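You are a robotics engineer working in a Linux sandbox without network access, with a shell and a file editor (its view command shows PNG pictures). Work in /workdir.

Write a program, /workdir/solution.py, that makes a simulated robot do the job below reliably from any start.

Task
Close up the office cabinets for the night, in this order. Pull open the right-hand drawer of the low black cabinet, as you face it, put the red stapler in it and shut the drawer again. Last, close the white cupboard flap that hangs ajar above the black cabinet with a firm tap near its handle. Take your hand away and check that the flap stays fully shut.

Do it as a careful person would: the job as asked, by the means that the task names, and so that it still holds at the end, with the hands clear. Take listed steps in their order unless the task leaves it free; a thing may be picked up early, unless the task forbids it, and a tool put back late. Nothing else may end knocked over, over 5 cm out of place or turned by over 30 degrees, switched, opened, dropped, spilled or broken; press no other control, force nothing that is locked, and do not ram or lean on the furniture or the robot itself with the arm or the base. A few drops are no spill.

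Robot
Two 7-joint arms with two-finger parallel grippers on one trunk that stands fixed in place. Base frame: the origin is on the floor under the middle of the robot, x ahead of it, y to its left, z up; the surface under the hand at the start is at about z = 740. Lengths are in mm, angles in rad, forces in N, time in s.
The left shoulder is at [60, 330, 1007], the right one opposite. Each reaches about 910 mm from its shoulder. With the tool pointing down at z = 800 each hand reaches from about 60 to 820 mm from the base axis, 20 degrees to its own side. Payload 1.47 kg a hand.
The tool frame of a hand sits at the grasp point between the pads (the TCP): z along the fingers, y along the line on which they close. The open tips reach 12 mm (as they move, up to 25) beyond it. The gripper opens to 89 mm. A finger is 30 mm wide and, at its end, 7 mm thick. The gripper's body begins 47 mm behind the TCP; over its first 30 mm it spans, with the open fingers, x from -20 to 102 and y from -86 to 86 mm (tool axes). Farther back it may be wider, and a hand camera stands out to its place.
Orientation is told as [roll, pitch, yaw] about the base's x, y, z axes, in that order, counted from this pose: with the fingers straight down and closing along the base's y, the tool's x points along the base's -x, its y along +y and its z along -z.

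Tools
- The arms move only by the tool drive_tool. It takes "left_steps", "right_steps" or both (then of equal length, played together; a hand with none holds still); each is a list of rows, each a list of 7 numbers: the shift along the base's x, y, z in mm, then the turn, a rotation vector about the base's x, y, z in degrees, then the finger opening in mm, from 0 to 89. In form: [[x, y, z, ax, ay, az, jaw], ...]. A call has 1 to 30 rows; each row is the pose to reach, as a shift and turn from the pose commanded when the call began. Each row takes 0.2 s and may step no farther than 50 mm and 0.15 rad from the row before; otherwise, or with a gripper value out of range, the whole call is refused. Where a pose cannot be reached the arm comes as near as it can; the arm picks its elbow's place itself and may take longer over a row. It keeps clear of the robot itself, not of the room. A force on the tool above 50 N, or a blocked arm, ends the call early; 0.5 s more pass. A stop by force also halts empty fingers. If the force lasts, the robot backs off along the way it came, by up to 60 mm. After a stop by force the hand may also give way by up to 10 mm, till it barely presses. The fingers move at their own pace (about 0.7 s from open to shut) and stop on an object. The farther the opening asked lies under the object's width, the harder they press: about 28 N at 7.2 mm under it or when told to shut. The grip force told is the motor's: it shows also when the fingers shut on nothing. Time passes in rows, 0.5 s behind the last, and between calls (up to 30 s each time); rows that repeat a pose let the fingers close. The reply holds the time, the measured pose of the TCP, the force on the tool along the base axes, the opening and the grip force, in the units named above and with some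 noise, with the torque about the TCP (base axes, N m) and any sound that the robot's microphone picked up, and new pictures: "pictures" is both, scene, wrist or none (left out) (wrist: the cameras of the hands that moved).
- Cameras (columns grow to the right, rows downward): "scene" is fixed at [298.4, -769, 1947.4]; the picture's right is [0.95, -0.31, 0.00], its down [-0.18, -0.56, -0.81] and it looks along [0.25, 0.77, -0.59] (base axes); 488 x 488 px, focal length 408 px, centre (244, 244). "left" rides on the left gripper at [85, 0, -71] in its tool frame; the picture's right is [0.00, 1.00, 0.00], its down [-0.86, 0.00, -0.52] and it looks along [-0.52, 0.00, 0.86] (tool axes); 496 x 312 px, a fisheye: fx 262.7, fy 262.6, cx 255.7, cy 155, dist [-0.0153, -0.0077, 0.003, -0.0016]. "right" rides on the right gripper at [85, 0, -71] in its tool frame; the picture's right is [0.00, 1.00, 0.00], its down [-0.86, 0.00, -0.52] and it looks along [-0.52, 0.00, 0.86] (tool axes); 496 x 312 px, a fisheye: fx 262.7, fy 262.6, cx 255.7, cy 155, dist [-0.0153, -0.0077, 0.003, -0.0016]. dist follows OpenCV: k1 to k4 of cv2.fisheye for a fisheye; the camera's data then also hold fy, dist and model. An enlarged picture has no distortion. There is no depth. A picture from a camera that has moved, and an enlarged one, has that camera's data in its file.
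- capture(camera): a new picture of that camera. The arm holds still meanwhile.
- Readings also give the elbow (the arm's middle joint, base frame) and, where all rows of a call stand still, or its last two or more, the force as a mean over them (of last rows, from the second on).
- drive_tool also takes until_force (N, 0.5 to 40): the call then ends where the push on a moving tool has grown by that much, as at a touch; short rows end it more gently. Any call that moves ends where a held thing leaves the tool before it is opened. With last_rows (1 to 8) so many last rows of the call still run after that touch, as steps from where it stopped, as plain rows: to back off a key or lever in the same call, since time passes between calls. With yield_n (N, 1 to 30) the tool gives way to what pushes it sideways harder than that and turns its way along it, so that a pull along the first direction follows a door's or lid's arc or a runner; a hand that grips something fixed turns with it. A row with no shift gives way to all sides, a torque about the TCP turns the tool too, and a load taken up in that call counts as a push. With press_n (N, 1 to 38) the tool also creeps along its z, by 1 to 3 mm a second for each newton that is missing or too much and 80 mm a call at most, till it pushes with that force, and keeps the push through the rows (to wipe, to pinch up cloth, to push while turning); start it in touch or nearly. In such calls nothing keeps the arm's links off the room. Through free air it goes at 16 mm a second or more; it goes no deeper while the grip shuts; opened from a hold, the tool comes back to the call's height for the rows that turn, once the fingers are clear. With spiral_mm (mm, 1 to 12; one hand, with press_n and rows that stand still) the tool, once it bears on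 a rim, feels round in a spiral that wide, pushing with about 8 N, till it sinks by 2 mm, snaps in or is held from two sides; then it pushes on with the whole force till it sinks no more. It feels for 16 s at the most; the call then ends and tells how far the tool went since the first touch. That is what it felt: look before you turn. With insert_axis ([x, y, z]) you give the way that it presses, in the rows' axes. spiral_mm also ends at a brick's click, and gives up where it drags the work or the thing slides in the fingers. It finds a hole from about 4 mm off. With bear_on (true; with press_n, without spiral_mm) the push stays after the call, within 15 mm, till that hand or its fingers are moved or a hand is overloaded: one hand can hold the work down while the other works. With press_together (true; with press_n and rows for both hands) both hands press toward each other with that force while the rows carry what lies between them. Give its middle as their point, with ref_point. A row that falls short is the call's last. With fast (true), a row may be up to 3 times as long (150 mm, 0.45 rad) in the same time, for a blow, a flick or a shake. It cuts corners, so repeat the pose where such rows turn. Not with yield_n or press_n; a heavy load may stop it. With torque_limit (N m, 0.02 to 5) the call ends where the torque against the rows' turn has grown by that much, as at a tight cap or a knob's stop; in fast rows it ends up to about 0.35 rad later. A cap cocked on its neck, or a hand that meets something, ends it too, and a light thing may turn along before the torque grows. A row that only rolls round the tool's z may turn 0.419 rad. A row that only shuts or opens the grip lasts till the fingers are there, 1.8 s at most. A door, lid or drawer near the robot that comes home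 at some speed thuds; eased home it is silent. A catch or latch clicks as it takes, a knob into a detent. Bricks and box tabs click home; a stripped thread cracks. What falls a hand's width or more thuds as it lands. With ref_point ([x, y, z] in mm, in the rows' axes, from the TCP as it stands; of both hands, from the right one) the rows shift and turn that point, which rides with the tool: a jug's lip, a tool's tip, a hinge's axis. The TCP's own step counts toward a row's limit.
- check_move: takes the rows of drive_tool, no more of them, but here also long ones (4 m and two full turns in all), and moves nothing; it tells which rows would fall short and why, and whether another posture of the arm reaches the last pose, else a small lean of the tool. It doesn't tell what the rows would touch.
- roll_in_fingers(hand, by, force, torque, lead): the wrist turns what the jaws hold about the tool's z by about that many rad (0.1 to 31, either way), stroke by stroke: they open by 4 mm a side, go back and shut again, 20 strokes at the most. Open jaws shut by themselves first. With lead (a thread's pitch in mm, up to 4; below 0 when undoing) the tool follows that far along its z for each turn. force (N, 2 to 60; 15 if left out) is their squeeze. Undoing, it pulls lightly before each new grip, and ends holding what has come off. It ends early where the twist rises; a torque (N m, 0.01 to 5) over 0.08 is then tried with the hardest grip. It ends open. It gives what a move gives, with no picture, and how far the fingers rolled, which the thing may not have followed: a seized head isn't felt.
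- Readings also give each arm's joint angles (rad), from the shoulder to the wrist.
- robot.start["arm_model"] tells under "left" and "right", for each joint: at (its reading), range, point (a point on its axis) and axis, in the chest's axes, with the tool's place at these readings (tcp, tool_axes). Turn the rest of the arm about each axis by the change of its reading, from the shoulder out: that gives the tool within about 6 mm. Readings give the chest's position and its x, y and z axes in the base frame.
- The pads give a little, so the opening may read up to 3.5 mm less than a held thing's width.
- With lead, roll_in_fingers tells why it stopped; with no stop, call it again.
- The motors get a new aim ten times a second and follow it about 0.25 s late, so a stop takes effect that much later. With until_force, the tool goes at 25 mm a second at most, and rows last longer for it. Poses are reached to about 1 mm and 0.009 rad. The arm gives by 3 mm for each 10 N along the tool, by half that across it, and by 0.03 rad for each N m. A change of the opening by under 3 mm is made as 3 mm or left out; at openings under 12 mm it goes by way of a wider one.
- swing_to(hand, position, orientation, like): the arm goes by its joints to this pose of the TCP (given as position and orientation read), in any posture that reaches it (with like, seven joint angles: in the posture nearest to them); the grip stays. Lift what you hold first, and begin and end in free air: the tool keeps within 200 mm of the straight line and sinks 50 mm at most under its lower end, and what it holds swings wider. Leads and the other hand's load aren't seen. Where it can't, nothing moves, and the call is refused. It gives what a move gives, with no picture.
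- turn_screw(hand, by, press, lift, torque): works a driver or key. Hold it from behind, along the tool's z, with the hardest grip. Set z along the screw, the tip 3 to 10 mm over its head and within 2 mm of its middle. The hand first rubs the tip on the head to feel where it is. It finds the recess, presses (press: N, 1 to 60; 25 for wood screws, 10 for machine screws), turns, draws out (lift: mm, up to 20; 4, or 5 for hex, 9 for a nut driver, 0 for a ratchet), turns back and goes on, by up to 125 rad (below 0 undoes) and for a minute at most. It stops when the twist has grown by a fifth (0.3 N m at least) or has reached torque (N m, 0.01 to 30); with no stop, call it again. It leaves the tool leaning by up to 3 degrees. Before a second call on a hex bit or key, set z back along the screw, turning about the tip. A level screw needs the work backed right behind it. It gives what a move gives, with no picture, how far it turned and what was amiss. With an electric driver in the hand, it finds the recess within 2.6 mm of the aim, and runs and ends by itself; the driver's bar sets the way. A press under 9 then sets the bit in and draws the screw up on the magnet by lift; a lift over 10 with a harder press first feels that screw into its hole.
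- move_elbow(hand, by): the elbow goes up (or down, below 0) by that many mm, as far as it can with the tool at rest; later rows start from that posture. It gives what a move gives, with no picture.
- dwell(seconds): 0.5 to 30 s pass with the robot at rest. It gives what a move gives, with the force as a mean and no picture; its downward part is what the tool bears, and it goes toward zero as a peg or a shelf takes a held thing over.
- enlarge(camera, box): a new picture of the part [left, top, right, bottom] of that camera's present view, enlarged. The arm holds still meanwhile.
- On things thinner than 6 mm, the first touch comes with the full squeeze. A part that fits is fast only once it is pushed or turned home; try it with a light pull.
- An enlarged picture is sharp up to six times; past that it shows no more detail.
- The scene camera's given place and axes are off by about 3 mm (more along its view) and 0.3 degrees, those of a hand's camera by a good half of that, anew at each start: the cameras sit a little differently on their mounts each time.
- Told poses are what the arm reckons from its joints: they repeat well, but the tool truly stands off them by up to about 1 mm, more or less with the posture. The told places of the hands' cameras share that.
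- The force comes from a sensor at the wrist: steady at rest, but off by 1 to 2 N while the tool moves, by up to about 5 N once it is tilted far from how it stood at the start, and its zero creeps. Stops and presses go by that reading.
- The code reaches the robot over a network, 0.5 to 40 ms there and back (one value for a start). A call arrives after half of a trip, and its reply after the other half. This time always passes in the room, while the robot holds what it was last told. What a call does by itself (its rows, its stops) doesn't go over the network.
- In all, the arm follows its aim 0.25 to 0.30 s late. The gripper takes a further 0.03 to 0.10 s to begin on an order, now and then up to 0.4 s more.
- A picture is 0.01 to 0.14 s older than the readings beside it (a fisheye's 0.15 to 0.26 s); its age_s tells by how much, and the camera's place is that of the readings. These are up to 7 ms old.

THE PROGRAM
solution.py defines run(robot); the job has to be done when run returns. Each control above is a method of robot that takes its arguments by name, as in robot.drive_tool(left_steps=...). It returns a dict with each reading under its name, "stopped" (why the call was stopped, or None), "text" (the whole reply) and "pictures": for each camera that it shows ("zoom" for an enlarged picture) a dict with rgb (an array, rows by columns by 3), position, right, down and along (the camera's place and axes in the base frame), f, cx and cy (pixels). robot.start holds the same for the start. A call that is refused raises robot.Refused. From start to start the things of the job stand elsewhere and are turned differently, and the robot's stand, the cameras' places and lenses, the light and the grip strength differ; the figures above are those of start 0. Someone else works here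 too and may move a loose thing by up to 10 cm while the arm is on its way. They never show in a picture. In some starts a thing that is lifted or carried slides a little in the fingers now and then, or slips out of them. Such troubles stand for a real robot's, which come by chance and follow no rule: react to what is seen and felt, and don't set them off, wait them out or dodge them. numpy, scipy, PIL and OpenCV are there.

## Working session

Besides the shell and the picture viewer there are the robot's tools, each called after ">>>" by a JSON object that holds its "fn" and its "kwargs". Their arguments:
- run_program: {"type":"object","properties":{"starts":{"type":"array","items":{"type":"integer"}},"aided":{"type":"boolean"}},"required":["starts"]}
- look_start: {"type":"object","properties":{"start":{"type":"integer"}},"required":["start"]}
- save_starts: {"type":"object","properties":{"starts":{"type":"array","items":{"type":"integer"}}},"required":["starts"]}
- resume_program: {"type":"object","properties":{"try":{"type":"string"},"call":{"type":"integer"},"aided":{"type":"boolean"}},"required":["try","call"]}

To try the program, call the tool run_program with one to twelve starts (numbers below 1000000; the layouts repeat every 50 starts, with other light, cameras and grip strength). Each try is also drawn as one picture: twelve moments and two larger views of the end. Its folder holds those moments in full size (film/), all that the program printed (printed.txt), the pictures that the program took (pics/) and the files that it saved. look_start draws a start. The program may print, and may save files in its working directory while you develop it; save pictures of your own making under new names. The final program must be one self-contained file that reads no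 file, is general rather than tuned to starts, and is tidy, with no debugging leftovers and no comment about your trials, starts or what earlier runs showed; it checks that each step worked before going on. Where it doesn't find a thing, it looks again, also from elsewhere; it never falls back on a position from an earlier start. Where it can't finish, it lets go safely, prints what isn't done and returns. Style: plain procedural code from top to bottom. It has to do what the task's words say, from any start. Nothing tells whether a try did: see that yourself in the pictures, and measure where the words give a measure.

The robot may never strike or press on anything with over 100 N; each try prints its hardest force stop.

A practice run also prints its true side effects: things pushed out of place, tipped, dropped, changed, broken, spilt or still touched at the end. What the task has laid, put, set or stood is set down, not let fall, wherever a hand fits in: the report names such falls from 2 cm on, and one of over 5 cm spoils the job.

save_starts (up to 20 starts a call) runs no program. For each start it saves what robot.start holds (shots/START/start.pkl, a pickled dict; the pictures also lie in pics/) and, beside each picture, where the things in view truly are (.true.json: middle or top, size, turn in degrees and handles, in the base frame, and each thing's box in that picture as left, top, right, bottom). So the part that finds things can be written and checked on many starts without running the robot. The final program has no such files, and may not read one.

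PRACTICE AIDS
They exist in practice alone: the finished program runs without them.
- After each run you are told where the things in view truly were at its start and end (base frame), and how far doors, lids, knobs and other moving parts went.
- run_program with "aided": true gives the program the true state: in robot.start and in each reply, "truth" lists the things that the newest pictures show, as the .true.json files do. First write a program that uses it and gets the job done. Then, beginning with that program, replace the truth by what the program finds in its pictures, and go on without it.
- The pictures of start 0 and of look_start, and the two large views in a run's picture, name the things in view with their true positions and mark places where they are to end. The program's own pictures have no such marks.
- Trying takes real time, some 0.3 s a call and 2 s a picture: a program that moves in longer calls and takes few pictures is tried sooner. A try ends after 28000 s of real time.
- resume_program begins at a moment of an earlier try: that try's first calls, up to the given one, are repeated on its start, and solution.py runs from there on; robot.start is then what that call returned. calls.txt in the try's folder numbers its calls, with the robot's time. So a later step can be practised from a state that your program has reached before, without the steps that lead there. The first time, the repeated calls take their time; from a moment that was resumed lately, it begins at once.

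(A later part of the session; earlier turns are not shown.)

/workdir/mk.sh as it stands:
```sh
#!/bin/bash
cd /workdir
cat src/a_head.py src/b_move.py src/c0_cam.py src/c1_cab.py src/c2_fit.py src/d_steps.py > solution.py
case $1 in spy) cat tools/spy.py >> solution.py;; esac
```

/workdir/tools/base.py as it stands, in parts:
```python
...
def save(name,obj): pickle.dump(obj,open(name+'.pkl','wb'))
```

```bash
cd /workdir && sed -n 740,1070p solution.py
```

```text
    return 20 * ndimage.uniform_filter1d(darkness, 40)[30:-30].max()


def measure_flap(job):
    """Note the flap's angle from where its bright face ends. It is 0 only if the joint shows, too."""
    angles = np.arange(0, 35, 0.25)
    sides = [[(x, 0, z - FLAP_HEIGHT) for x in range(-280, 281, 10)] for z in (4, -4)]
    points = np.stack([carry(flap_frame(angle), sides) for angle in angles], 1)
    for picture in pictures_from(job, FLAP_VIEW):
        above, below = values_at(job, picture, log_brightness(picture, 1.0), points)
        # Edges lower down in the picture may belong to things on the counter, and count for less.
        contrast = (above - below).mean(1) - 0.005 * angles
        angle = angles[contrast.argmax()]
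        if contrast.max() > LEAST_EDGE_CONTRAST:
            shut = angle < 3 and joint_width(job, picture) > LEAST_JOINT_WIDTH
            job.flap_angle = 0.0 if shut else max(angle, 0.5)
            return
    raise Trouble("the flap is not to be seen")


# ---------------------------------------------------------------- the drawer

DRAWER_PARTS = ("drawer front", "drawer handle", "drawer left", "drawer right", "drawer floor")
DRAWER_OPEN = 300.0
HANDLE_JAW = 38.0


def off_the_handle(grip):
    """The way back from the drawer's handle and up over the drawer."""
    back = shifted(backed(grip, 45), (0, 0, 5))
    return [back, shifted(back, (-40, 0, 60)), shifted(back, (-60, 0, 160))]


def plan_slide(job, target):
    """A way to the drawer's handle, and a grip on it that can take the drawer to target."""
    after = supposing(job, drawer_out=target)
    for pitch, heading, x in product((20, 30, 10, 45), (70, 60, 80, 50, 90, 105), (-50, -70, 0, 50)):
        grip = backed(hand_pose((x, -job.drawer_out, HANDLE_Z), heading, pitch, 90), 9)
        end = shifted(grip, (0, job.drawer_out - target, 0))
        way, joints = plan_way(job, backed(grip, 50), HANDLE_JAW, off_the_handle(grip)[:0:-1])
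        joints = rehearse(job, joints, [grip, end], HANDLE_JAW, DRAWER_PARTS)
        if rehearse(after, joints, off_the_handle(end), HANDLE_JAW, ("drawer handle",)) is not None:
            return way, grip
    raise Trouble("the drawer's handle is out of reach")


def slide_drawer(job, target, overrun, force):
    """Take the handle, slide the drawer till it is out by target, let go and look where it is."""
    way, grip = plan_slide(job, target)
    follow(job, way, HANDLE_JAW)
    drive(job, [grip], until_force=8)
    if 5 < set_jaw(job, 0, yield_n=4) < 16:
        end = shifted(hand(job), (0, job.drawer_out - target + overrun, 0))
        drive(job, [end], 15.0, until_force=force)
        job.drawer_out = max(0.0, job.drawer_out + grip[1, 3] - hand(job)[1, 3])
    set_jaw(job, HANDLE_JAW)
    withdraw(job, [off_the_handle(hand(job)), off_the_handle(hand(job))[:1]], ("drawer handle",))
    measure_drawer(job)


def open_drawer(job):
    for _ in range(3):
        slide_drawer(job, DRAWER_OPEN, overrun=0, force=25)
        if job.drawer_out > DRAWER_OPEN - 25:
            return
    raise Trouble("the drawer did not open")


def shut_drawer(job):
    for _ in range(3):
        slide_drawer(job, 0.0, overrun=15, force=12)
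        if job.drawer_out < 3:
            return
    raise Trouble("the drawer did not shut")


# ---------------------------------------------------------------- the stapler

STAPLER_JAW = 80.0
CARRY_HEIGHT = 12.0
# Kinds of grip, in the stapler's frame: the best point for the TCP, the line along the pads and
# the offsets on it, how much higher the hand may stay, how far it may lean, and by how much the
# pads may stand askew, so that they turn the stapler as they close.
FIRM_GRIP = SimpleNamespace(point=(0, 0, 30), axis=(1, 0, 0), offsets=(-15, 0, 15),
                            rise=10, lean=6, swivels=[0])
LIGHT_GRIP = SimpleNamespace(point=(0, 0, 47), axis=(0.993, 0, -0.12), offsets=range(-60, 61, 15),
                             rise=8, lean=52, swivels=[0, 13, -13, 25, -25])
SIDE_GRIP = SimpleNamespace(point=(45, 0, 26), axis=(1, 0, 0), offsets=range(-105, 16, 15),
                            rise=22, lean=18, swivels=[0, 13, -13, 25, -25])
PITCHES = (85, 72, 62, 54, 48, 43, 38, 33, 28, 23)
PALM_EDGE = np.array([(-20, y, -47, 0) for y in range(-40, 41, 20)])


def within_reach(job, pose):
    """Whether the wrist can be near enough to the shoulder for this pose."""
    wrist = job.cabinet @ backed(pose, 247)
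    offset = wrist[:3, 3] - job.arms["left"].points[0]
    along = offset @ wrist[:3, 2]
    return np.hypot(along, np.sqrt(offset @ offset - along ** 2) - 76) < 641


def hand_clear(job, boxes, pose, balls):
    return gap(boxes, carry(job.cabinet @ pose, balls[:, :3]), balls[:, 3]) > LEAST_GAP


def outward_heading(job, point):
    x, y, _ = point - carry(np.linalg.inv(job.cabinet), job.arms["left"].points[0])
    return np.degrees(np.arctan2(y, x))


def stapler_grips(job, kind, swivel=0):
    """Grips of a kind that the hand fits into, the best first, each with the stapler's pose in it."""
    outward, grips = outward_heading(job, job.stapler[:3, 3]), []
    for offset, turn, pitch in product(kind.offsets, range(-80, 91, 10), PITCHES):
        point = carry(job.stapler, kind.point + np.multiply(offset, kind.axis))
        held = turned_about(job.stapler, point, swivel)
        grip = hand_pose(point, outward + turn, pitch)
        across = np.cross(grip[:3, 2], held[:3, :3] @ kind.axis)
        across *= np.copysign(1 / np.linalg.norm(across), across @ grip[:3, 1])
        twist = np.degrees(np.arccos(min(1.0, across @ grip[:3, 1])))
        lean = np.degrees(np.arcsin(abs(across[2])))
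        grip[:3, :2] = np.column_stack([np.cross(across, grip[:3, 2]), across])
        grip = backed(grip, min(10.0, lean / 3))
        if lean < kind.lean and within_reach(job, shifted(grip, (0, 0, 2 * CARRY_HEIGHT))):
            cost = (lean + lean ** 2 / 100 + abs(offset) + 10 * max(0, abs(kind.point[0] + offset) - 45)
                    + max(0, 72 - pitch) / 2 + twist / 6 + abs(turn) / 10)
            grips.append((cost, grip, held))
    boxes, balls = obstacles(job, ("stapler",)), np.vstack([hand_balls(STAPLER_JAW), hand_balls(STAPLER_WIDTH)])
    for _, lowest, held in sorted(grips, key=lambda entry: entry[0]):
        body = packed([(job.cabinet @ held, STAPLER_BOX)])
        for grip in (shifted(lowest, (0, 0, rise)) for rise in range(0, kind.rise + 1, 2)):
            if hand_clear(job, body, grip, PALM_EDGE) and hand_clear(job, boxes, grip, balls):
                yield grip, held
                break


def drawer_places(job, held):
    """Poses for the stapler in the open part of the drawer, the plainest first."""
    middle = (85 - job.drawer_out) / 2
    spots = product((0, -40, 40, -80), (0, -20, 20, -40), range(-90, 91, 15))
    return [frame((x, middle + y, DRAWER_FLOOR_Z), turn) @ shifted(held, (*-held[:2, 3], -COUNTER_Z))
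            for x, y, turn in sorted(spots, key=lambda spot: np.abs(spot) @ (1, 2, 1))]


def handy_places(job):
    """Poses on the counter, near its edge and in line with the arm, in which the stapler can be gripped firmly."""
    spots = np.array([(-15, 78, COUNTER_Z), (20, 75, COUNTER_Z), (-50, 70, COUNTER_Z)])
    places = (frame(spot, outward_heading(job, spot) + askew) for askew in (0, 15, -15, 30, -30) for spot in spots)
    return [place @ frame(heading=end) for place in places
            if any(stapler_grips(supposing(job, stapler=place), FIRM_GRIP)) for end in (0, 180)]


def off_the_stapler(grip, distance=80.0):
    """The way back from a grip on the stapler, to where the fingers are clear of it."""
    return [backed(grip, distance / 2), shifted(backed(grip, distance), (0, 0, distance / 3.5))]


def plan_carry(job, joints, grip, held, places):
    """The poses that take the stapler, once it is lifted, to just above one of the places; or None."""
    in_hand = np.linalg.inv(grip) @ held
    middles = list(product(np.linspace(-58, 58, 6), [0], (24, 42)))
    load = np.c_[carry(in_hand, middles), np.full(len(middles), 24)]
    boxes = obstacles(job, ("stapler", "drawer floor", "counter"))
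    lifted = shifted(grip, (0, 0, CARRY_HEIGHT))
    joints = rehearse(job, joints, [lifted], STAPLER_WIDTH, ("stapler",))
    for place in places if joints is not None else ():
        down = place @ np.linalg.inv(in_hand)
        if not (within_reach(job, down) and hand_clear(job, boxes, down, load + (0, 0, 0, 20))
                and hand_clear(job, boxes, down, hand_balls(STAPLER_JAW) + (0, 0, 0, 6))):
            continue
        height = lifted[2, 3] - down[2, 3]
        way = [shifted(down, (0, 0, height)), shifted(down, (0, 0, min(height, 40)))]
        there = rehearse(job, joints, way, STAPLER_WIDTH, ("stapler",), load)
        back = [*off_the_stapler(down), at_travel_height(off_the_stapler(down)[-1]), OVERVIEW]
        if rehearse(job, there, [down, *back], STAPLER_JAW, ("stapler",)) is not None:
            return way
    return None


def choices(job, may_shift):
    """Grips, each with places to carry the stapler to, in the order in which they are wanted.

    Over the drawer it should be held firmly: deep between the pads, on its arm and its base. Where
    the hand can only lean over and pinch its arm, it is first shifted to a handier place on the
    counter. On its side, it is taken near the hinge.
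    """
    if job.stapler[2, 2] < 0.5:
        kinds = [(SIDE_GRIP, False)]
    else:
        kinds = [(FIRM_GRIP, False), *[(LIGHT_GRIP, True)] * may_shift, (LIGHT_GRIP, False)]
    for kind, shift in kinds:
        places = handy_places(job) if shift else None
        for swivel in kind.swivels:
            for grip, held in islice(stapler_grips(job, kind, swivel), 40):
                yield grip, held, places if shift else drawer_places(job, held)


def plan_stapler(job, may_shift):
    """A way to the stapler, a grip, the stapler's pose in the hand, and a way to carry it."""
    for grip, held, places in choices(job, may_shift):
        near, ready = off_the_stapler(grip)
        way, joints = plan_way(job, ready, STAPLER_JAW)
        joints = rehearse(job, joints, [near, grip], STAPLER_JAW, ("stapler",))
        onward = plan_carry(job, joints, grip, held, places)
        if onward:
            return way, grip, np.linalg.inv(grip) @ held, onward
    raise Trouble("the stapler is out of reach")


def close_in(job, grip):
    """Bring the open fingers around the stapler, looking before each step. False if it has moved."""
    on_stapler = np.linalg.inv(job.stapler) @ grip
    for distance in (45, 0):
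        if not stapler_stayed(job, look(job)):
            return False
        if drive(job, [backed(job.stapler @ on_stapler, distance)], until_force=4):
            return False
    return stapler_stayed(job, look(job))


def lift_stapler(job, in_hand):
    """Grip the stapler and lift it a little. True if it is held as planned and has not slid."""
    width = set_jaw(job, 0)
    job.stapler, gripped = hand(job) @ in_hand, look(job)
    if not (30 < width < 68 and stapler_stayed(job, gripped, tolerance=30.0)):
        return False
    if drive(job, [shifted(hand(job), (0, 0, CARRY_HEIGHT))]):
        return False
    slide = np.abs(red_extent(look(job)) - red_extent(gripped)).max()
    return slide < 8 and abs(job.now["left_grip_width"] - width) < 2


def let_go(job):
    """Lower the stapler, if it is held, till it rests; then open the fingers and draw back."""
    if job.jaw == 0 and job.now["left_grip_width"] > 15:
        drive(job, [shifted(hand(job), (0, 0, DRAWER_FLOOR_Z + 15 - hand(job)[2, 3]))], 10.0, until_force=4)
    set_jaw(job, STAPLER_JAW)
    withdraw(job, [off_the_stapler(hand(job), distance) for distance in (80, 60, 40)], ("stapler",))


def move_stapler(job, may_shift):
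    """One go at taking the stapler and setting it down. Ends with a look at where it is."""
    way, grip, in_hand, onward = plan_stapler(job, may_shift)
    follow(job, way, STAPLER_JAW)
    if close_in(job, grip):
        if lift_stapler(job, in_hand):
            drive(job, onward, 25.0)
        job.stapler = hand(job) @ in_hand
        let_go(job)
    else:
        withdraw(job, [way[-1:]], ("stapler",))
        if stapler_seen(job, look(job)):
            return
    find_stapler(job)


def put_stapler_away(job):
    find_stapler(job)
    for attempt in range(12):
        move_stapler(job, may_shift=attempt < 7)
        if in_drawer(job, job.stapler):
            job.stapler = None
            return
    raise Trouble("the stapler could not be set down in the drawer")


# ---------------------------------------------------------------- the flap

TAP_DOWN = 305.0
TAP_RUN_UP = 25.0
FLAP_PARTS = ("flap", "flap handle", "cupboards")


def plan_tap(job, follow_through):
    """A way to the flap, and a stroke above its handle: where it meets the flap and where it ends."""
    for heading, pitch, x in product((80, 70, 60), (0, -8), (-15, -45)):
        first, last = (carry(flap_frame(angle), (x, 0, -TAP_DOWN)) for angle in (job.flap_angle, 0))
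        direction = flap_frame(job.flap_angle / 2)[:3, 1]
        pose = hand_pose((0, 0, 0), heading, pitch)
        corners = carry(pose, list(product((-15, 15), (-7, 7), [25])))
        pose = shifted(pose, (0, -corners[:, 1].max(), 0))
        ready = shifted(pose, first - TAP_RUN_UP * direction)
        end = shifted(pose, last + follow_through * direction)
        way, joints = plan_way(job, ready, job.jaw, [backed(ready, 50)])
        if rehearse(job, joints, [end], 0, FLAP_PARTS) is not None:
            return way, [shifted(pose, first + 8 * direction), end]
    raise Trouble("the flap is out of reach")


def tap_flap_shut(job):
    go_to_overview(job)
    measure_flap(job)
    for follow_through in (20.0, 20.0, 23.0, 26.0):
        way, poses = plan_tap(job, follow_through)
        follow(job, way, 0)
        ready = told_pose(job)
        stroke = steps_through(ready, [job.cabinet @ pose for pose in poses], 55.0)
        if play(job, "left", [*stroke, stroke[-1], *stroke[-2::-1], ready], 0.0, fast=True):
            follow(job, way[-1:])
        job.now = job.robot.dwell(seconds=2)
        measure_flap(job)
        if job.flap_angle == 0:
            return
    raise Trouble("the flap does not stay shut")


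# ---------------------------------------------------------------- the job

STEPS = [("find the cabinet", find_cabinet), ("open the drawer", open_drawer),
         ("put the stapler in the drawer", put_stapler_away), ("shut the drawer", shut_drawer),
         ("tap the flap shut", tap_flap_shut)]


def run(robot):
    arms = {side: upright_arm(robot.start, side) for side in ("left", "right")}
    job = SimpleNamespace(robot=robot, now=robot.start, arms=arms, jaw=89.0, posture=None, cabinet=None,
                          drawer_out=0.0, flap_angle=FLAP_AJAR, stapler=None, punch=None)
    for done, (_, step) in enumerate(STEPS):
        try:
            step(job)
        except (Trouble, robot.Refused) as trouble:
            print(f"Stopped: {trouble}. Not done: {', '.join(name for name, _ in STEPS[done:])}.")
            if job.cabinet is not None:
                with suppress(Trouble, robot.Refused):
                    let_go(job)
                    go_to_overview(job)
            return
    print("Done: the stapler is in the shut drawer, and the flap stays shut.")
```

```bash
cd /workdir && awk '{ if (length($0) > 115) print FILENAME": "FNR": "length($0) }' solution.py; python3 -m pyflakes solution.py 2>&1 | head; python3 - <<'E'
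import ast,re,collections
src=open('solution.py').read()
t=ast.parse(src)
names=[]
for n in t.body:
    if isinstance(n,(ast.FunctionDef,ast.ClassDef)): names.append(n.name)
    elif isinstance(n,ast.Assign):
        for x in n.targets:
            if isinstance(x,ast.Name): names.append(x.id)
    elif isinstance(n,(ast.Import,ast.ImportFrom)):
        for a in n.names: names.append(a.asname or a.name)
uses=collections.Counter(n.id for n in ast.walk(t) if isinstance(n,ast.Name) and isinstance(n.ctx,ast.Load))
print([n for n in names if uses[n]==0])
# unused locals / args
for f in ast.walk(t):
    if isinstance(f,ast.FunctionDef):
        st={n.id for n in ast.walk(f) if isinstance(n,ast.Name) and isinstance(n.ctx,ast.Store)}|{a.arg for a in f.args.args}
        ld={n.id for n in ast.walk(f) if isinstance(n,ast.Name) and isinstance(n.ctx,ast.Load)}
        u=st-ld-{'_'}
        if u: print(f.name,u)
E
grep -n "open(\|truth\|pickle\|savez\|imwrite" solution.py; ls runs | tail -20; cat tools/rep.py | head -50
```

```text
python3.13: No module named pyflakes
['DRAWER_PITCH', 'run']
024_start57
024_start60
024_start62
024_start63
024_start64
024_start75
025_start52
026_start62
027_start66
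027_start67
027_start68
027_start69
027_start70
027_start71
027_start72
027_start73
027_start74
027_start76
027_start77
027_start79
import sys,glob,re
for f in sorted(glob.glob('/workdir/runs/%s*/trace.txt'%sys.argv[1])):
    L=open(f).read().split('\n'); o=[]
    for l in L:
        if l.startswith('find_stapler'): o.append('find'+re.sub(r"', 'punch.*?\)",'',l.split('(',1)[-1]).split('; handle')[0].replace('TRUE stapler','|').replace('  ',' ').strip() if 'TROUBLE' not in l else l)
        elif l.startswith('stapler_stayed') and 'False' in l: o.append('MOVED'+l.split()[1])
        elif l.startswith('lift_stapler'): o.append('[%s %s]'%('lift' if 'True' in l else 'SLID',re.search(r'lean\d+ pitch\d+ h-?\d+',l)[0].replace('lean','l').replace('pitch','p')))
        elif 'left the tool' in l: o.append('SLIP')
        elif l.startswith(('measure_drawer','measure_flap')): o.append(l[8]+l.split()[2])
        elif l.startswith('joint_width') and float(l.split()[2])>.5: o.append('jw%.1f'%float(l.split()[2]))
        elif 'passed its limit' in l: o.append('50N')
        elif 'hardest press' in l and 'PRESS' not in o: o.append('PRESS')
    print(f.split('/')[-2],' '.join(o))
```

```bash
cd /workdir && sed -i '/^DRAWER_PITCH/d' src/a_head.py && grep -n DRAWER_PITCH -r src tools | head; grep -n -i "until_force\|stopped\|slide_drawer\|measure_drawer" runs/027_start69/trace.txt | tail -20; grep -n "" runs/027_start69/calls.txt | sed -n 45,75p | cut -c1-200
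```

```text
5:   play l t17 n2 [-73.  -8. 861.] miss 0 F [0.1 0.4 0.1] T [-0.02  0.01  0.  ] w 37.6 q [ 0.9  0.6 -0.2  1.8 -1.6  0.9  0.9] {'until_force': 8}  
7:   play l t31 n21 [ -69. -304.  861.] miss 5 F [9.4 4.6 0.2] T [-0.68 -0.52  0.3 ] w 11.5 q [ 1.2  0.8  0.   1.6 -1.3  1.4  0.8] {'until_force': 25}  
12:measure_drawer #1  296.1 
19:   play l t51 n2 [  14.  120. 1047.] miss 1 F [ 0.1 -0.1  0.1] T [ 0.01 -0.02  0.01] w 79.9 q [ 0.4  0.7 -0.2  1.1  0.2  0.7  1.4] {'until_force': 4}  
21:   play l t55 n2 [  37.  132. 1010.] miss 0 F [-0.1  0.2 -0.2] T [-0.04 -0.02 -0.02] w 79.9 q [ 0.4  0.9 -0.2  0.9  0.2  0.7  1.4] {'until_force': 4}  
28:   play l t66 n20 [ -50.   65. 1010.] miss 183 F [-0.2  0.6  0.3] T [0.19 0.2  0.01] w 35.3 q [ 0.9  0.8 -0.8  1.1 -0.   1.1  2.7] {'until_force': 4} stopped in row 3 (left hand): the force on the tool changed by as much as was asked; the commanded p 
37:   play l t84 n2 [ -58.   72. 1027.] miss 1 F [-0.1  0.1  0.1] T [-0.02  0.    0.  ] w 79.9 q [ 0.4  0.6 -0.2  1.1  0.3  1.2 -0.7] {'until_force': 4}  
39:   play l t88 n2 [-43.  70. 985.] miss 1 F [ 0.5 -0.2  0.2] T [0.07 0.03 0.01] w 79.9 q [ 0.4  0.7 -0.2  1.1  0.3  1.1 -0.7] {'until_force': 4}  
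46:   play l t100 n6 [   0. -106.  843.] miss 16 F [ 0.2  0.1 -1.6] T [ 0.05 -0.01  0.03] w 38.0 q [ 0.7  0.7 -0.1  1.5  0.3  0.7 -0.5] {'until_force': 4} stopped in row 6 (left hand): the force on the tool changed by as much as was asked; the commanded p 
54:   play l t114 n2 [ -73. -304.  861.] miss 0 F [0.3 0.7 0.4] T [-0.04  0.06  0.  ] w 37.6 q [ 1.3  0.7 -0.1  1.6 -1.2  1.3  0.8] {'until_force': 8}  
56:   play l t127 n21 [-77. -33. 861.] miss 40 F [1.2 3.4 0.1] T [-0.54 -0.42  0.41] w 11.2 q [ 1.   0.6 -0.3  1.9 -1.6  0.9  1. ] {'until_force': 12} stopped in row 19 (left hand): the force on the tool changed by as much as was asked; the commanded  
60:measure_drawer #15  25.1 
62:   play l t140 n2 [-53. -32. 861.] miss 1 F [-0.   0.7  0.3] T [-0.04  0.05 -0.02] w 37.6 q [ 1.   0.7 -0.4  1.8 -1.5  0.8  0.8] {'until_force': 8}  
64:   play l t144 n3 [-54.  -7. 861.] miss 15 F [-1.4 -0.   0. ] T [-0.6  -0.72 -0.01] w 11.5 q [ 1.   0.7 -0.4  1.7 -1.5  0.8  0.9] {'until_force': 12} stopped in row 3 (left hand): the force on the tool changed by as much as was asked; the commanded p ['heard: thud']
68:measure_drawer #16  0.0 
73:   play l t160 n9 [-216.  195. 1477.] miss 132 F [-0.4 -4.2 -2.3] T [-0.06  0.04  0.11] w 0.0 q [ 0.6  0.2 -0.4  1.1 -1.2  0.8  1.2] {'fast': True} stopped in row 6 (left hand): the force on the tool passed its limit at 50 N (the readings are from  ['heard: thud', 'stops so far: 1, the hardest at 50 N']
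45:45 79.4 s drive_tool
46:46 80.4 s dwell
47:47 80.4 s capture
48:48 84.1 s drive_tool
49:49 85.2 s dwell
50:50 85.2 s capture
51:51 87.6 s drive_tool
52:52 88.6 s dwell
53:53 88.6 s capture
54:54 90.4 s drive_tool
55:55 91.4 s dwell
56:56 91.5 s capture
57:57 92.4 s drive_tool
58:58 93.5 s dwell
59:59 93.5 s capture
60:60 97.5 s drive_tool
61:61 100.1 s drive_tool
62:62 102.5 s drive_tool
63:63 103.8 s drive_tool
64:64 106.2 s drive_tool
65:65 107.0 s drive_tool
66:66 108.0 s dwell
67:67 108.0 s capture
68:68 111.0 s drive_tool
69:69 113.6 s drive_tool
70:70 115.2 s drive_tool
71:71 126.8 s drive_tool
72:72 128.4 s drive_tool
73:73 130.4 s drive_tool
74:74 133.2 s drive_tool
75:75 134.2 s dwell
```

```bash
cd /workdir && sed -i 's/overrun=15, force=12/overrun=15, force=16/' src/d_steps.py && ./mk.sh spy && grep -n "force=16" solution.py
```

```text
809:        slide_drawer(job, 0.0, overrun=15, force=16)
```

>>> {"fn": "run_program", "kwargs": {"starts": [69,53,77]}}

```text
start 69: the program ran to its end; ended at 149 s after 86 calls; force stops 0; side effects: none; picture: runs/028_start69/film.png
truly, at the start (base frame, mm): right base drawer middle [864.0, 174.0, 841.0], slid to 0.0 (shut 0.0, open 374.0); stapler middle [844.0, 88.0, 971.0], turned -108.0 degrees; right cupboard flap middle [687.0, 285.0, 1580.0], turned to 20.0 degrees (shut 0.0, open 85.0); price list middle [544.0, 375.0, 959.0], turned 39.0 degrees; colour meter middle [442.0, -397.0, 855.0], turned -105.0 degrees; service log middle [283.0, 636.0, 961.0], turned 45.0 degrees; hole punch lever middle [710.0, 252.0, 1013.0], turned to -0.0 degrees (shut 0.0, open 16.0)
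truly, at the end (base frame, mm): right base drawer middle [864.0, 174.0, 841.0], slid to -0.0 (shut 0.0, open 374.0); right cupboard flap middle [737.0, 336.0, 1571.0], turned to 0.0 degrees (shut 0.0, open 85.0); mains cable spool middle [417.0, -785.0, 925.0], turned -135.0 degrees
truly, parts that move: right base drawer slides from 0 (shut) to 374 (open) mm: 0 at the start, 0 to 296.7 on the way, -0 at the end; right cupboard flap turns from 0 (shut) to 85 (open) degrees: 20 at the start, 0 to 20 on the way, 0 at the end; hole punch lever turns from 0 (shut) to 16 (open) degrees: -0 at the start, -0 to -0 on the way, -0 at the end; stapler arm turns from 0 (shut) to 9 (open) degrees: -0 at the start, -0 to 3.5 on the way, -0 at the end; middle base drawer slides from 0 (shut) to 374 (open) mm: 0 at the start, 0 to 0 on the way, 0 at the end; right base door turns from 0 (shut) to 100 (open) degrees: 0 at the start, 0 to 0 on the way, 0 at the end
Done: the stapler is in the shut drawer, and the flap stays shut.

start 53: the program ran to its end; ended at 156 s after 93 calls; force stops 0; side effects: none; picture: runs/028_start53/film.png
truly, at the start (base frame, mm): right base drawer middle [899.0, 138.0, 841.0], slid to 0.0 (shut 0.0, open 374.0); stapler middle [882.0, 43.0, 971.0], turned 168.0 degrees; right cupboard flap middle [722.0, 250.0, 1580.0], turned to 20.0 degrees (shut 0.0, open 85.0); price list middle [580.0, 339.0, 959.0], turned 39.0 degrees; service log middle [318.0, 601.0, 961.0], turned 45.0 degrees; colour meter middle [477.0, -432.0, 855.0], turned -105.0 degrees
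truly, at the end (base frame, mm): right base drawer middle [899.0, 138.0, 841.0], slid to -0.0 (shut 0.0, open 374.0); right cupboard flap middle [773.0, 300.0, 1571.0], turned to 0.0 degrees (shut 0.0, open 85.0)
truly, parts that move: right base drawer slides from 0 (shut) to 374 (open) mm: 0 at the start, 0 to 296.4 on the way, -0 at the end; right cupboard flap turns from 0 (shut) to 85 (open) degrees: 20 at the start, 0 to 20 on the way, 0 at the end; hole punch lever turns from 0 (shut) to 16 (open) degrees: -0 at the start, -0 to -0 on the way, -0 at the end; stapler arm turns from 0 (shut) to 9 (open) degrees: -0 at the start, -0 to 0.2 on the way, -0 at the end; middle base drawer slides from 0 (shut) to 374 (open) mm: 0 at the start, 0 to 0 on the way, 0 at the end; right base door turns from 0 (shut) to 100 (open) degrees: 0 at the start, 0 to 0 on the way, 0 at the end
Done: the stapler is in the shut drawer, and the flap stays shut.

start 77: the program ran to its end; ended at 116 s after 63 calls; force stops 1, the hardest at 50 N; side effects: none; picture: runs/028_start77/film.png
truly, at the start (base frame, mm): right base drawer middle [864.0, 174.0, 841.0], slid to 0.0 (shut 0.0, open 374.0); stapler middle [835.0, 69.0, 971.0], turned -56.0 degrees; right cupboard flap middle [687.0, 285.0, 1580.0], turned to 20.0 degrees (shut 0.0, open 85.0); price list middle [544.0, 375.0, 959.0], turned 39.0 degrees; colour meter middle [442.0, -397.0, 855.0], turned -105.0 degrees; service log middle [283.0, 636.0, 961.0], turned 45.0 degrees; hole punch lever middle [710.0, 252.0, 1013.0], turned to -0.0 degrees (shut 0.0, open 16.0)
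truly, at the end (base frame, mm): right base drawer middle [864.0, 174.0, 841.0], slid to -0.0 (shut 0.0, open 374.0); right cupboard flap middle [737.0, 336.0, 1571.0], turned to 0.0 degrees (shut 0.0, open 85.0); mains cable spool middle [417.0, -785.0, 925.0], turned -135.0 degrees
truly, parts that move: right base drawer slides from 0 (shut) to 374 (open) mm: 0 at the start, 0 to 296.7 on the way, -0 at the end; right cupboard flap turns from 0 (shut) to 85 (open) degrees: 20 at the start, 0 to 20 on the way, 0 at the end; hole punch lever turns from 0 (shut) to 16 (open) degrees: -0 at the start, -0 to -0 on the way, -0 at the end; stapler arm turns from 0 (shut) to 9 (open) degrees: -0 at the start, -0 to -0 on the way, -0 at the end; middle base drawer slides from 0 (shut) to 374 (open) mm: 0 at the start, 0 to 0 on the way, 0 at the end; right base door turns from 0 (shut) to 100 (open) degrees: 0 at the start, 0 to 0 on the way, 0 at the end
Done: the stapler is in the shut drawer, and the flap stays shut.
```

```bash
cd /workdir && python3 tools/rep.py 028; grep -n "until_force': 16" runs/028_start*/trace.txt | cut -c1-330; cat runs/028_start77/trace.txt | sed -n 12,45p | cut -c1-330
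```

```text
028_start53 d295.2 find'[ 54. 125. 955.] h-148 r0 [lift l3 p38 h51] find'[ 18. 76. 955.] h-158 r0 [lift l0 p54 h38] find'[  0. -103. 812.] h-158 r0 d0.0 f19.0 jw1.2 f0.75 jw2.2 f0.0
028_start69 d296.7 find'[ 45. 132. 955.] h-61 r0 [lift l36 p54 h55] find'[-45. 73. 955.] h-4 r0 [lift l0 p72 h29] find'[  1. -105. 812.] h-3 r0 d0.0 f20.25 jw2.5 f0.0
028_start77 d297.0 find'[ 56. 111. 955.] h-11 r0 [lift l5 p54 h40] find'[ -1. -89. 812.] h-11 r0 d0.1 f19.75 50N jw2.5 f0.0
runs/028_start53/trace.txt:56:   play l t122 n21 [-48.  -5. 861.] miss 15 F [  3.4 -10.9  -0.5] T [-0.7  -0.61  0.48] w 13.1 q [ 1.   0.8 -0.5  1.6 -1.6  0.6  0.9] {'until_force': 16}  ['heard: thud']
runs/028_start69/trace.txt:56:   play l t125 n21 [-77.  -8. 861.] miss 15 F [-0.8 -0.4  0.2] T [-0.54 -0.4   0.45] w 11.2 q [ 1.   0.7 -0.4  1.8 -1.6  0.9  1. ] {'until_force': 16} stopped in row 21 (left hand): the force on the tool changed by as much as was asked; the commanded  ['heard: thud']
runs/028_start77/trace.txt:38:   play l t93 n21 [-72.  -7. 861.] miss 15 F [ 1.2 -1.3 -0.4] T [-0.54 -0.73  0.2 ] w 11.2 q [ 0.9  0.6 -0.3  1.8 -1.6  0.9  0.9] {'until_force': 16} stopped in row 21 (left hand): the force on the tool changed by as much as was asked; the commanded  ['heard: thud']
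measure_drawer #1  297.0 
   play l t41 n6 [ -90. -100. 1190.] miss 1 F [ 0.1 -0.   0.1] T [0.08 0.   0.  ] w 88.3 q [ 1.  -0.1 -0.3  1.9 -1.1  0.7  1.3]   
   play l t42 n1 [ -90.  -99. 1191.] miss 1 F [ 0.2 -0.1  0. ] T [ 0.09 -0.02  0.01] w 88.3 q [ 1.  -0.1 -0.3  1.9 -1.1  0.7  1.3]   
stapler_seen #2 True [ 56. 111. 955.] h-11 r0 
find_stapler #2  ('[ 56. 111. 955.] h-11 r0', 'punch', '[-166.  165.  955.] h19 r0') 
   play l t46 n8 [  -7.  118. 1080.] miss 2 F [-0.1  0.2 -0.8] T [-0.02 -0.05 -0.04] w 79.5 q [ 0.3  0.7 -0.2  0.9  0.6  1.1 -1. ]   
stapler_stayed #3 True [ 57. 113. 955.] h-12 r0 
   play l t50 n2 [  15.  118. 1031.] miss 0 F [ 0.2 -0.1  0.1] T [ 0.06 -0.01 -0.01] w 79.5 q [ 0.3  0.8 -0.1  0.9  0.6  1.  -1. ] {'until_force': 4}  
stapler_stayed #4 True [ 57. 112. 955.] h-11 r0 
   play l t53 n2 [ 40. 115. 995.] miss 1 F [ 0.6 -0.2  0.4] T [ 0.12  0.03 -0.01] w 79.5 q [ 0.3  0.9 -0.1  0.8  0.6  1.  -1. ] {'until_force': 4}  
stapler_stayed #5 True [ 57. 112. 955.] h-11 r0 
   play l t56 n3 [ 41. 115. 995.] miss 0 F [ 0.7 -0.   0.8] T [ 0.06  0.04 -0.04] w 36.0 q [ 0.3  0.9 -0.1  0.8  0.6  1.  -1. ]   
stapler_stayed #6 True [ 57. 112. 955.] h-11 r0 
   play l t58 n1 [  41.  116. 1007.] miss 1 F [ 0.5 -0.2 -2.6] T [ 0.13  0.01 -0.01] w 36.0 q [ 0.3  1.  -0.1  0.7  0.5  1.  -1. ]   
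lift_stapler #7 True (array([205,  41, 300, 311]), array([205,  41, 300, 311]), 36.0, 28.2, 'lean5 pitch54 h40') 
   play l t63 n15 [ -16. -104.  891.] miss 1 F [ 0.5 -0.1 -0.2] T [ 0.1   0.05 -0.02] w 36.8 q [ 0.6  0.5 -0.   1.8  0.7  0.3 -1.1]   
   play l t65 n7 [ -15. -103.  876.] miss 49 F [0.4 0.1 0.1] T [ 0.02  0.01 -0.03] w 36.8 q [ 0.6  0.5  0.   1.8  0.8  0.2 -1.1] {'until_force': 4} stopped in row 3 (left hand): the force on the tool changed by as much as was asked; the commanded p 
   play l t67 n3 [ -16. -104.  877.] miss 2 F [ 0.4  0.1 -0.1] T [ 0.05  0.01 -0.04] w 79.2 q [ 0.6  0.5  0.   1.8  0.7  0.2 -1.1]   
   play l t69 n4 [ -64. -100.  963.] miss 1 F [ 0.4 -0.1 -0.3] T [ 0.06 -0.02 -0.01] w 79.2 q [ 0.6  0.2 -0.1  2.   0.6  0.4 -1. ]   
   play l t71 n8 [ -91. -100. 1191.] miss 1 F [ 0.3 -0.1  0. ] T [ 0.09 -0.03  0.01] w 88.8 q [ 0.9 -0.1 -0.2  1.9 -1.1  0.7  1.3]   
   play l t72 n1 [ -89. -100. 1190.] miss 1 F [ 0.1 -0.1 -0.1] T [ 0.09 -0.03  0.01] w 88.8 q [ 0.9 -0.1 -0.2  1.9 -1.1  0.7  1.3]   
stapler_seen #8 True [ -1. -89. 812.] h-11 r0 
find_stapler #8  ('[ -1. -89. 812.] h-11 r0', 'punch', '[-166.  165.  955.] h19 r0') 
   play l t76 n11 [ -89. -349.  878.] miss 0 F [-0.1  0.3 -0.2] T [ 0.08 -0.03 -0.03] w 37.6 q [ 1.3  0.8 -0.   1.6 -1.2  1.5  0.8]   
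   play l t78 n2 [ -73. -304.  861.] miss 1 F [0.2 0.4 0. ] T [0.07 0.01 0.02] w 37.6 q [ 1.3  0.8 -0.   1.6 -1.2  1.4  0.8] {'until_force': 8}  
   play l t80 n3 [ -73. -304.  861.] miss 0 F [-0.8 -0.3  0. ] T [-0.45 -0.57  0.17] w 11.5 q [ 1.3  0.8 -0.   1.6 -1.2  1.4  0.8] {'yield_n': 4}  
   play l t93 n21 [-72.  -7. 861.] miss 15 F [ 1.2 -1.3 -0.4] T [-0.54 -0.73  0.2 ] w 11.2 q [ 0.9  0.6 -0.3  1.8 -1.6  0.9  0.9] {'until_force': 16} stopped in row 21 (left hand): the force on the tool changed by as much as was asked; the commanded  ['heard: thud']
   play l t95 n3 [-73.  -7. 862.] miss 2 F [ 0.1  0.1 -0.3] T [ 0.1  -0.06  0.01] w 37.6 q [ 0.9  0.6 -0.3  1.8 -1.6  0.9  0.9]   
   play l t97 n7 [-148.  -47. 1041.] miss 1 F [ 0.1  0.1 -0.3] T [ 0.11 -0.04  0.02] w 37.6 q [ 1.   0.1 -0.2  2.1 -1.5  1.   0.6]   
   play l t99 n11 [ -89. -100. 1191.] miss 1 F [ 0.4  0.4 -0.3] T [ 0.07 -0.03 -0.02] w 88.8 q [ 0.9 -0.1 -0.2  1.9 -1.   0.7  1.3]   
measure_drawer #9  0.1 
   play l t101 n1 [ -89. -100. 1190.] miss 1 F [ 0.4  0.1 -0.3] T [ 0.09 -0.03  0.01] w 88.8 q [ 0.9 -0.1 -0.2  1.9 -1.1  0.7  1.3]   
   play l t105 n11 [-400.  -30. 1489.] miss 1 F [ 0.   0.  -0.2] T [ 0.14 -0.04  0.03] w 88.8 q [ 0.8 -0.6  0.   1.9 -1.5  1.4  1.2]   
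measure_flap #10  19.75 
```

View /workdir/runs/028_start77/film.png

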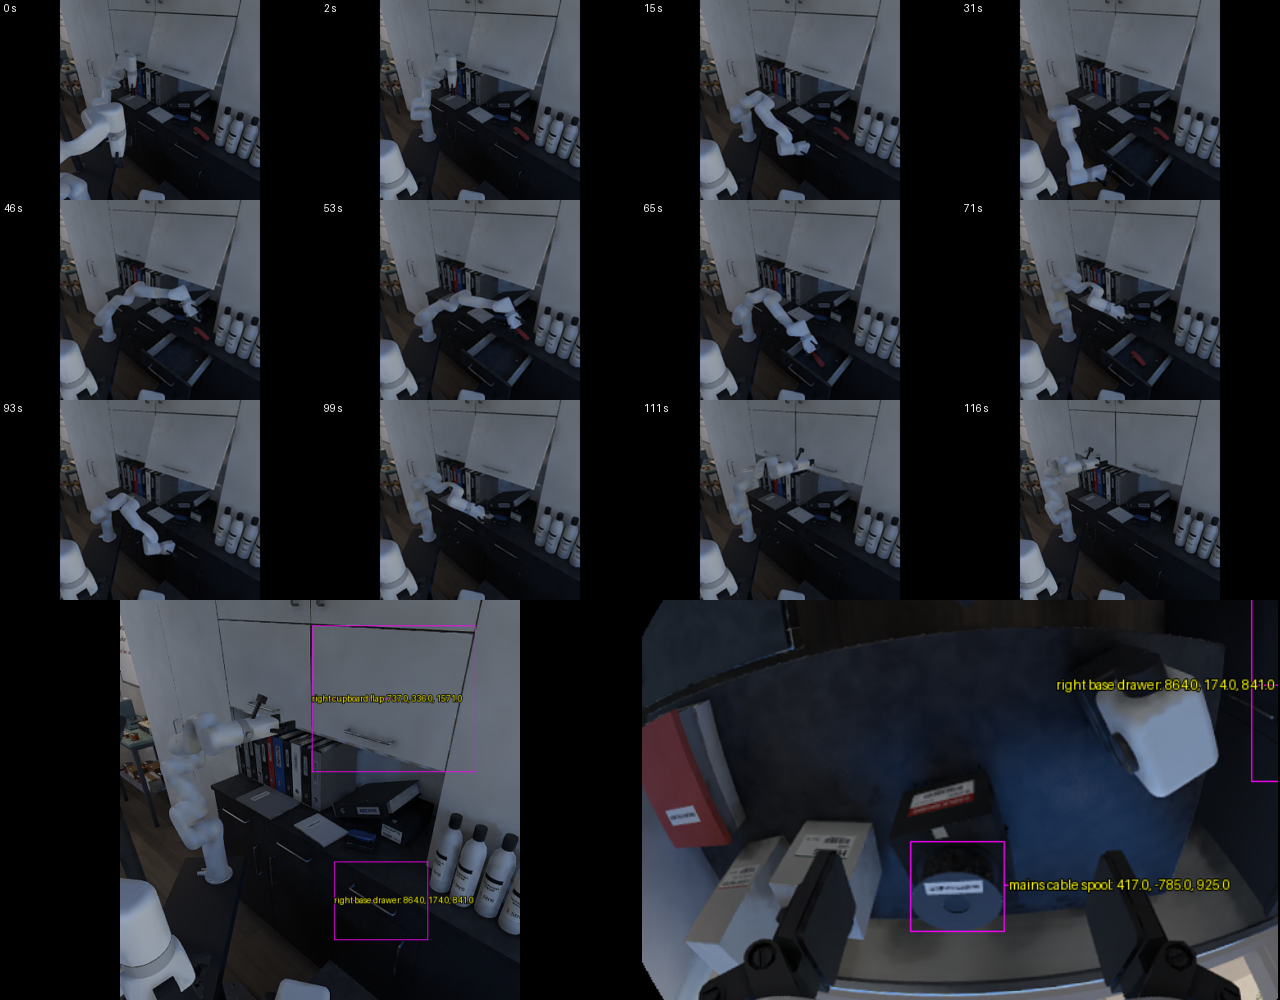

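```bash
cd /workdir && ls runs/028_start77/film runs/028_start77/pics; python3 - <<'E'
from PIL import Image
import glob
fs=sorted(glob.glob('runs/028_start77/film/*'))
print(fs)
E
```

```text
runs/028_start77/film:
00_0s.png
01_2s.png
02_15s.png
03_31s.png
04_46s.png
05_53s.png
06_65s.png
07_71s.png
08_93s.png
09_99s.png
10_111s.png
11_116s.png

runs/028_start77/pics:
000_left.json
000_left.png
000_right.json
000_right.png
000_scene.json
000_scene.png
002_scene.json
002_scene.png
006_left.json
006_left.png
020_left.json
020_left.png
024_left.json
024_left.png
028_left.json
028_left.png
031_left.json
031_left.png
035_left.json
035_left.png
038_left.json
038_left.png
042_left.json
042_left.png
052_left.json
052_left.png
064_left.json
064_left.png
069_left.json
069_left.png
077_left.json
077_left.png
['runs/028_start77/film/00_0s.png', 'runs/028_start77/film/01_2s.png', 'runs/028_start77/film/02_15s.png', 'runs/028_start77/film/03_31s.png', 'runs/028_start77/film/04_46s.png', 'runs/028_start77/film/05_53s.png', 'runs/028_start77/film/06_65s.png', 'runs/028_start77/film/07_71s.png', 'runs/028_start77/film/08_93s.png', 'runs/028_start77/film/09_99s.png', 'runs/028_start77/film/10_111s.png', 'runs/028_start77/film/11_116s.png']
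```

```bash
cd /workdir && python3 - <<'E'
from PIL import Image
import numpy as np
out=Image.new('RGB',(1440,480))
for i,n in enumerate(['05_53s','06_65s','07_71s']):
    im=Image.open(f'runs/028_start77/film/{n}.png').convert('RGB'); print(im.size)
    w,h=im.size
    c=im.crop((int(w*.45),int(h*.45),int(w*.9),int(h*.9))).resize((480,480),Image.LANCZOS)
    a=np.array(c).astype(float); a=255*(a/255)**0.55
    out.paste(Image.fromarray(a.astype('uint8')),(480*i,0))
out.save('tmp/s77.png')
E
sed -n 28,31p runs/028_start77/trace.txt; grep -n "play l t6[35]" runs/028_start77/trace.txt
```

```text
(640, 400)
(640, 400)
(640, 400)
   play l t65 n7 [ -15. -103.  876.] miss 49 F [0.4 0.1 0.1] T [ 0.02  0.01 -0.03] w 36.8 q [ 0.6  0.5  0.   1.8  0.8  0.2 -1.1] {'until_force': 4} stopped in row 3 (left hand): the force on the tool changed by as much as was asked; the commanded p 
   play l t67 n3 [ -16. -104.  877.] miss 2 F [ 0.4  0.1 -0.1] T [ 0.05  0.01 -0.04] w 79.2 q [ 0.6  0.5  0.   1.8  0.7  0.2 -1.1]   
   play l t69 n4 [ -64. -100.  963.] miss 1 F [ 0.4 -0.1 -0.3] T [ 0.06 -0.02 -0.01] w 79.2 q [ 0.6  0.2 -0.1  2.   0.6  0.4 -1. ]   
   play l t71 n8 [ -91. -100. 1191.] miss 1 F [ 0.3 -0.1  0. ] T [ 0.09 -0.03  0.01] w 88.8 q [ 0.9 -0.1 -0.2  1.9 -1.1  0.7  1.3]   
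27:   play l t63 n15 [ -16. -104.  891.] miss 1 F [ 0.5 -0.1 -0.2] T [ 0.1   0.05 -0.02] w 36.8 q [ 0.6  0.5 -0.   1.8  0.7  0.3 -1.1]   
28:   play l t65 n7 [ -15. -103.  876.] miss 49 F [0.4 0.1 0.1] T [ 0.02  0.01 -0.03] w 36.8 q [ 0.6  0.5  0.   1.8  0.8  0.2 -1.1] {'until_force': 4} stopped in row 3 (left hand): the force on the tool changed by as much as was asked; the commanded p 
```

View /workdir/tmp/s77.png

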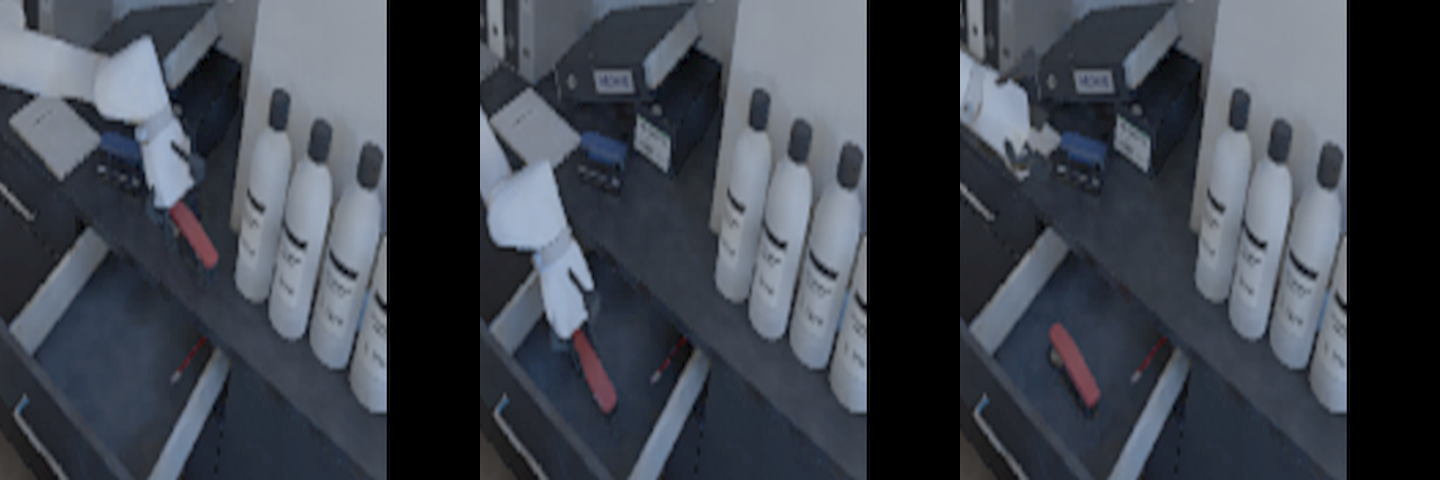

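```bash
cd /workdir && ./mk.sh && python3 -c "import ast;ast.parse(open('solution.py').read())" && tail -5 solution.py && md5sum solution.py && cp solution.py tmp/solution_clean_v2.py
```

```text
                with suppress(Trouble, robot.Refused):
                    let_go(job)
                    go_to_overview(job)
            return
    print("Done: the stapler is in the shut drawer, and the flap stays shut.")
3eca4e5389d7e765401482a2b52074c0  solution.py
```

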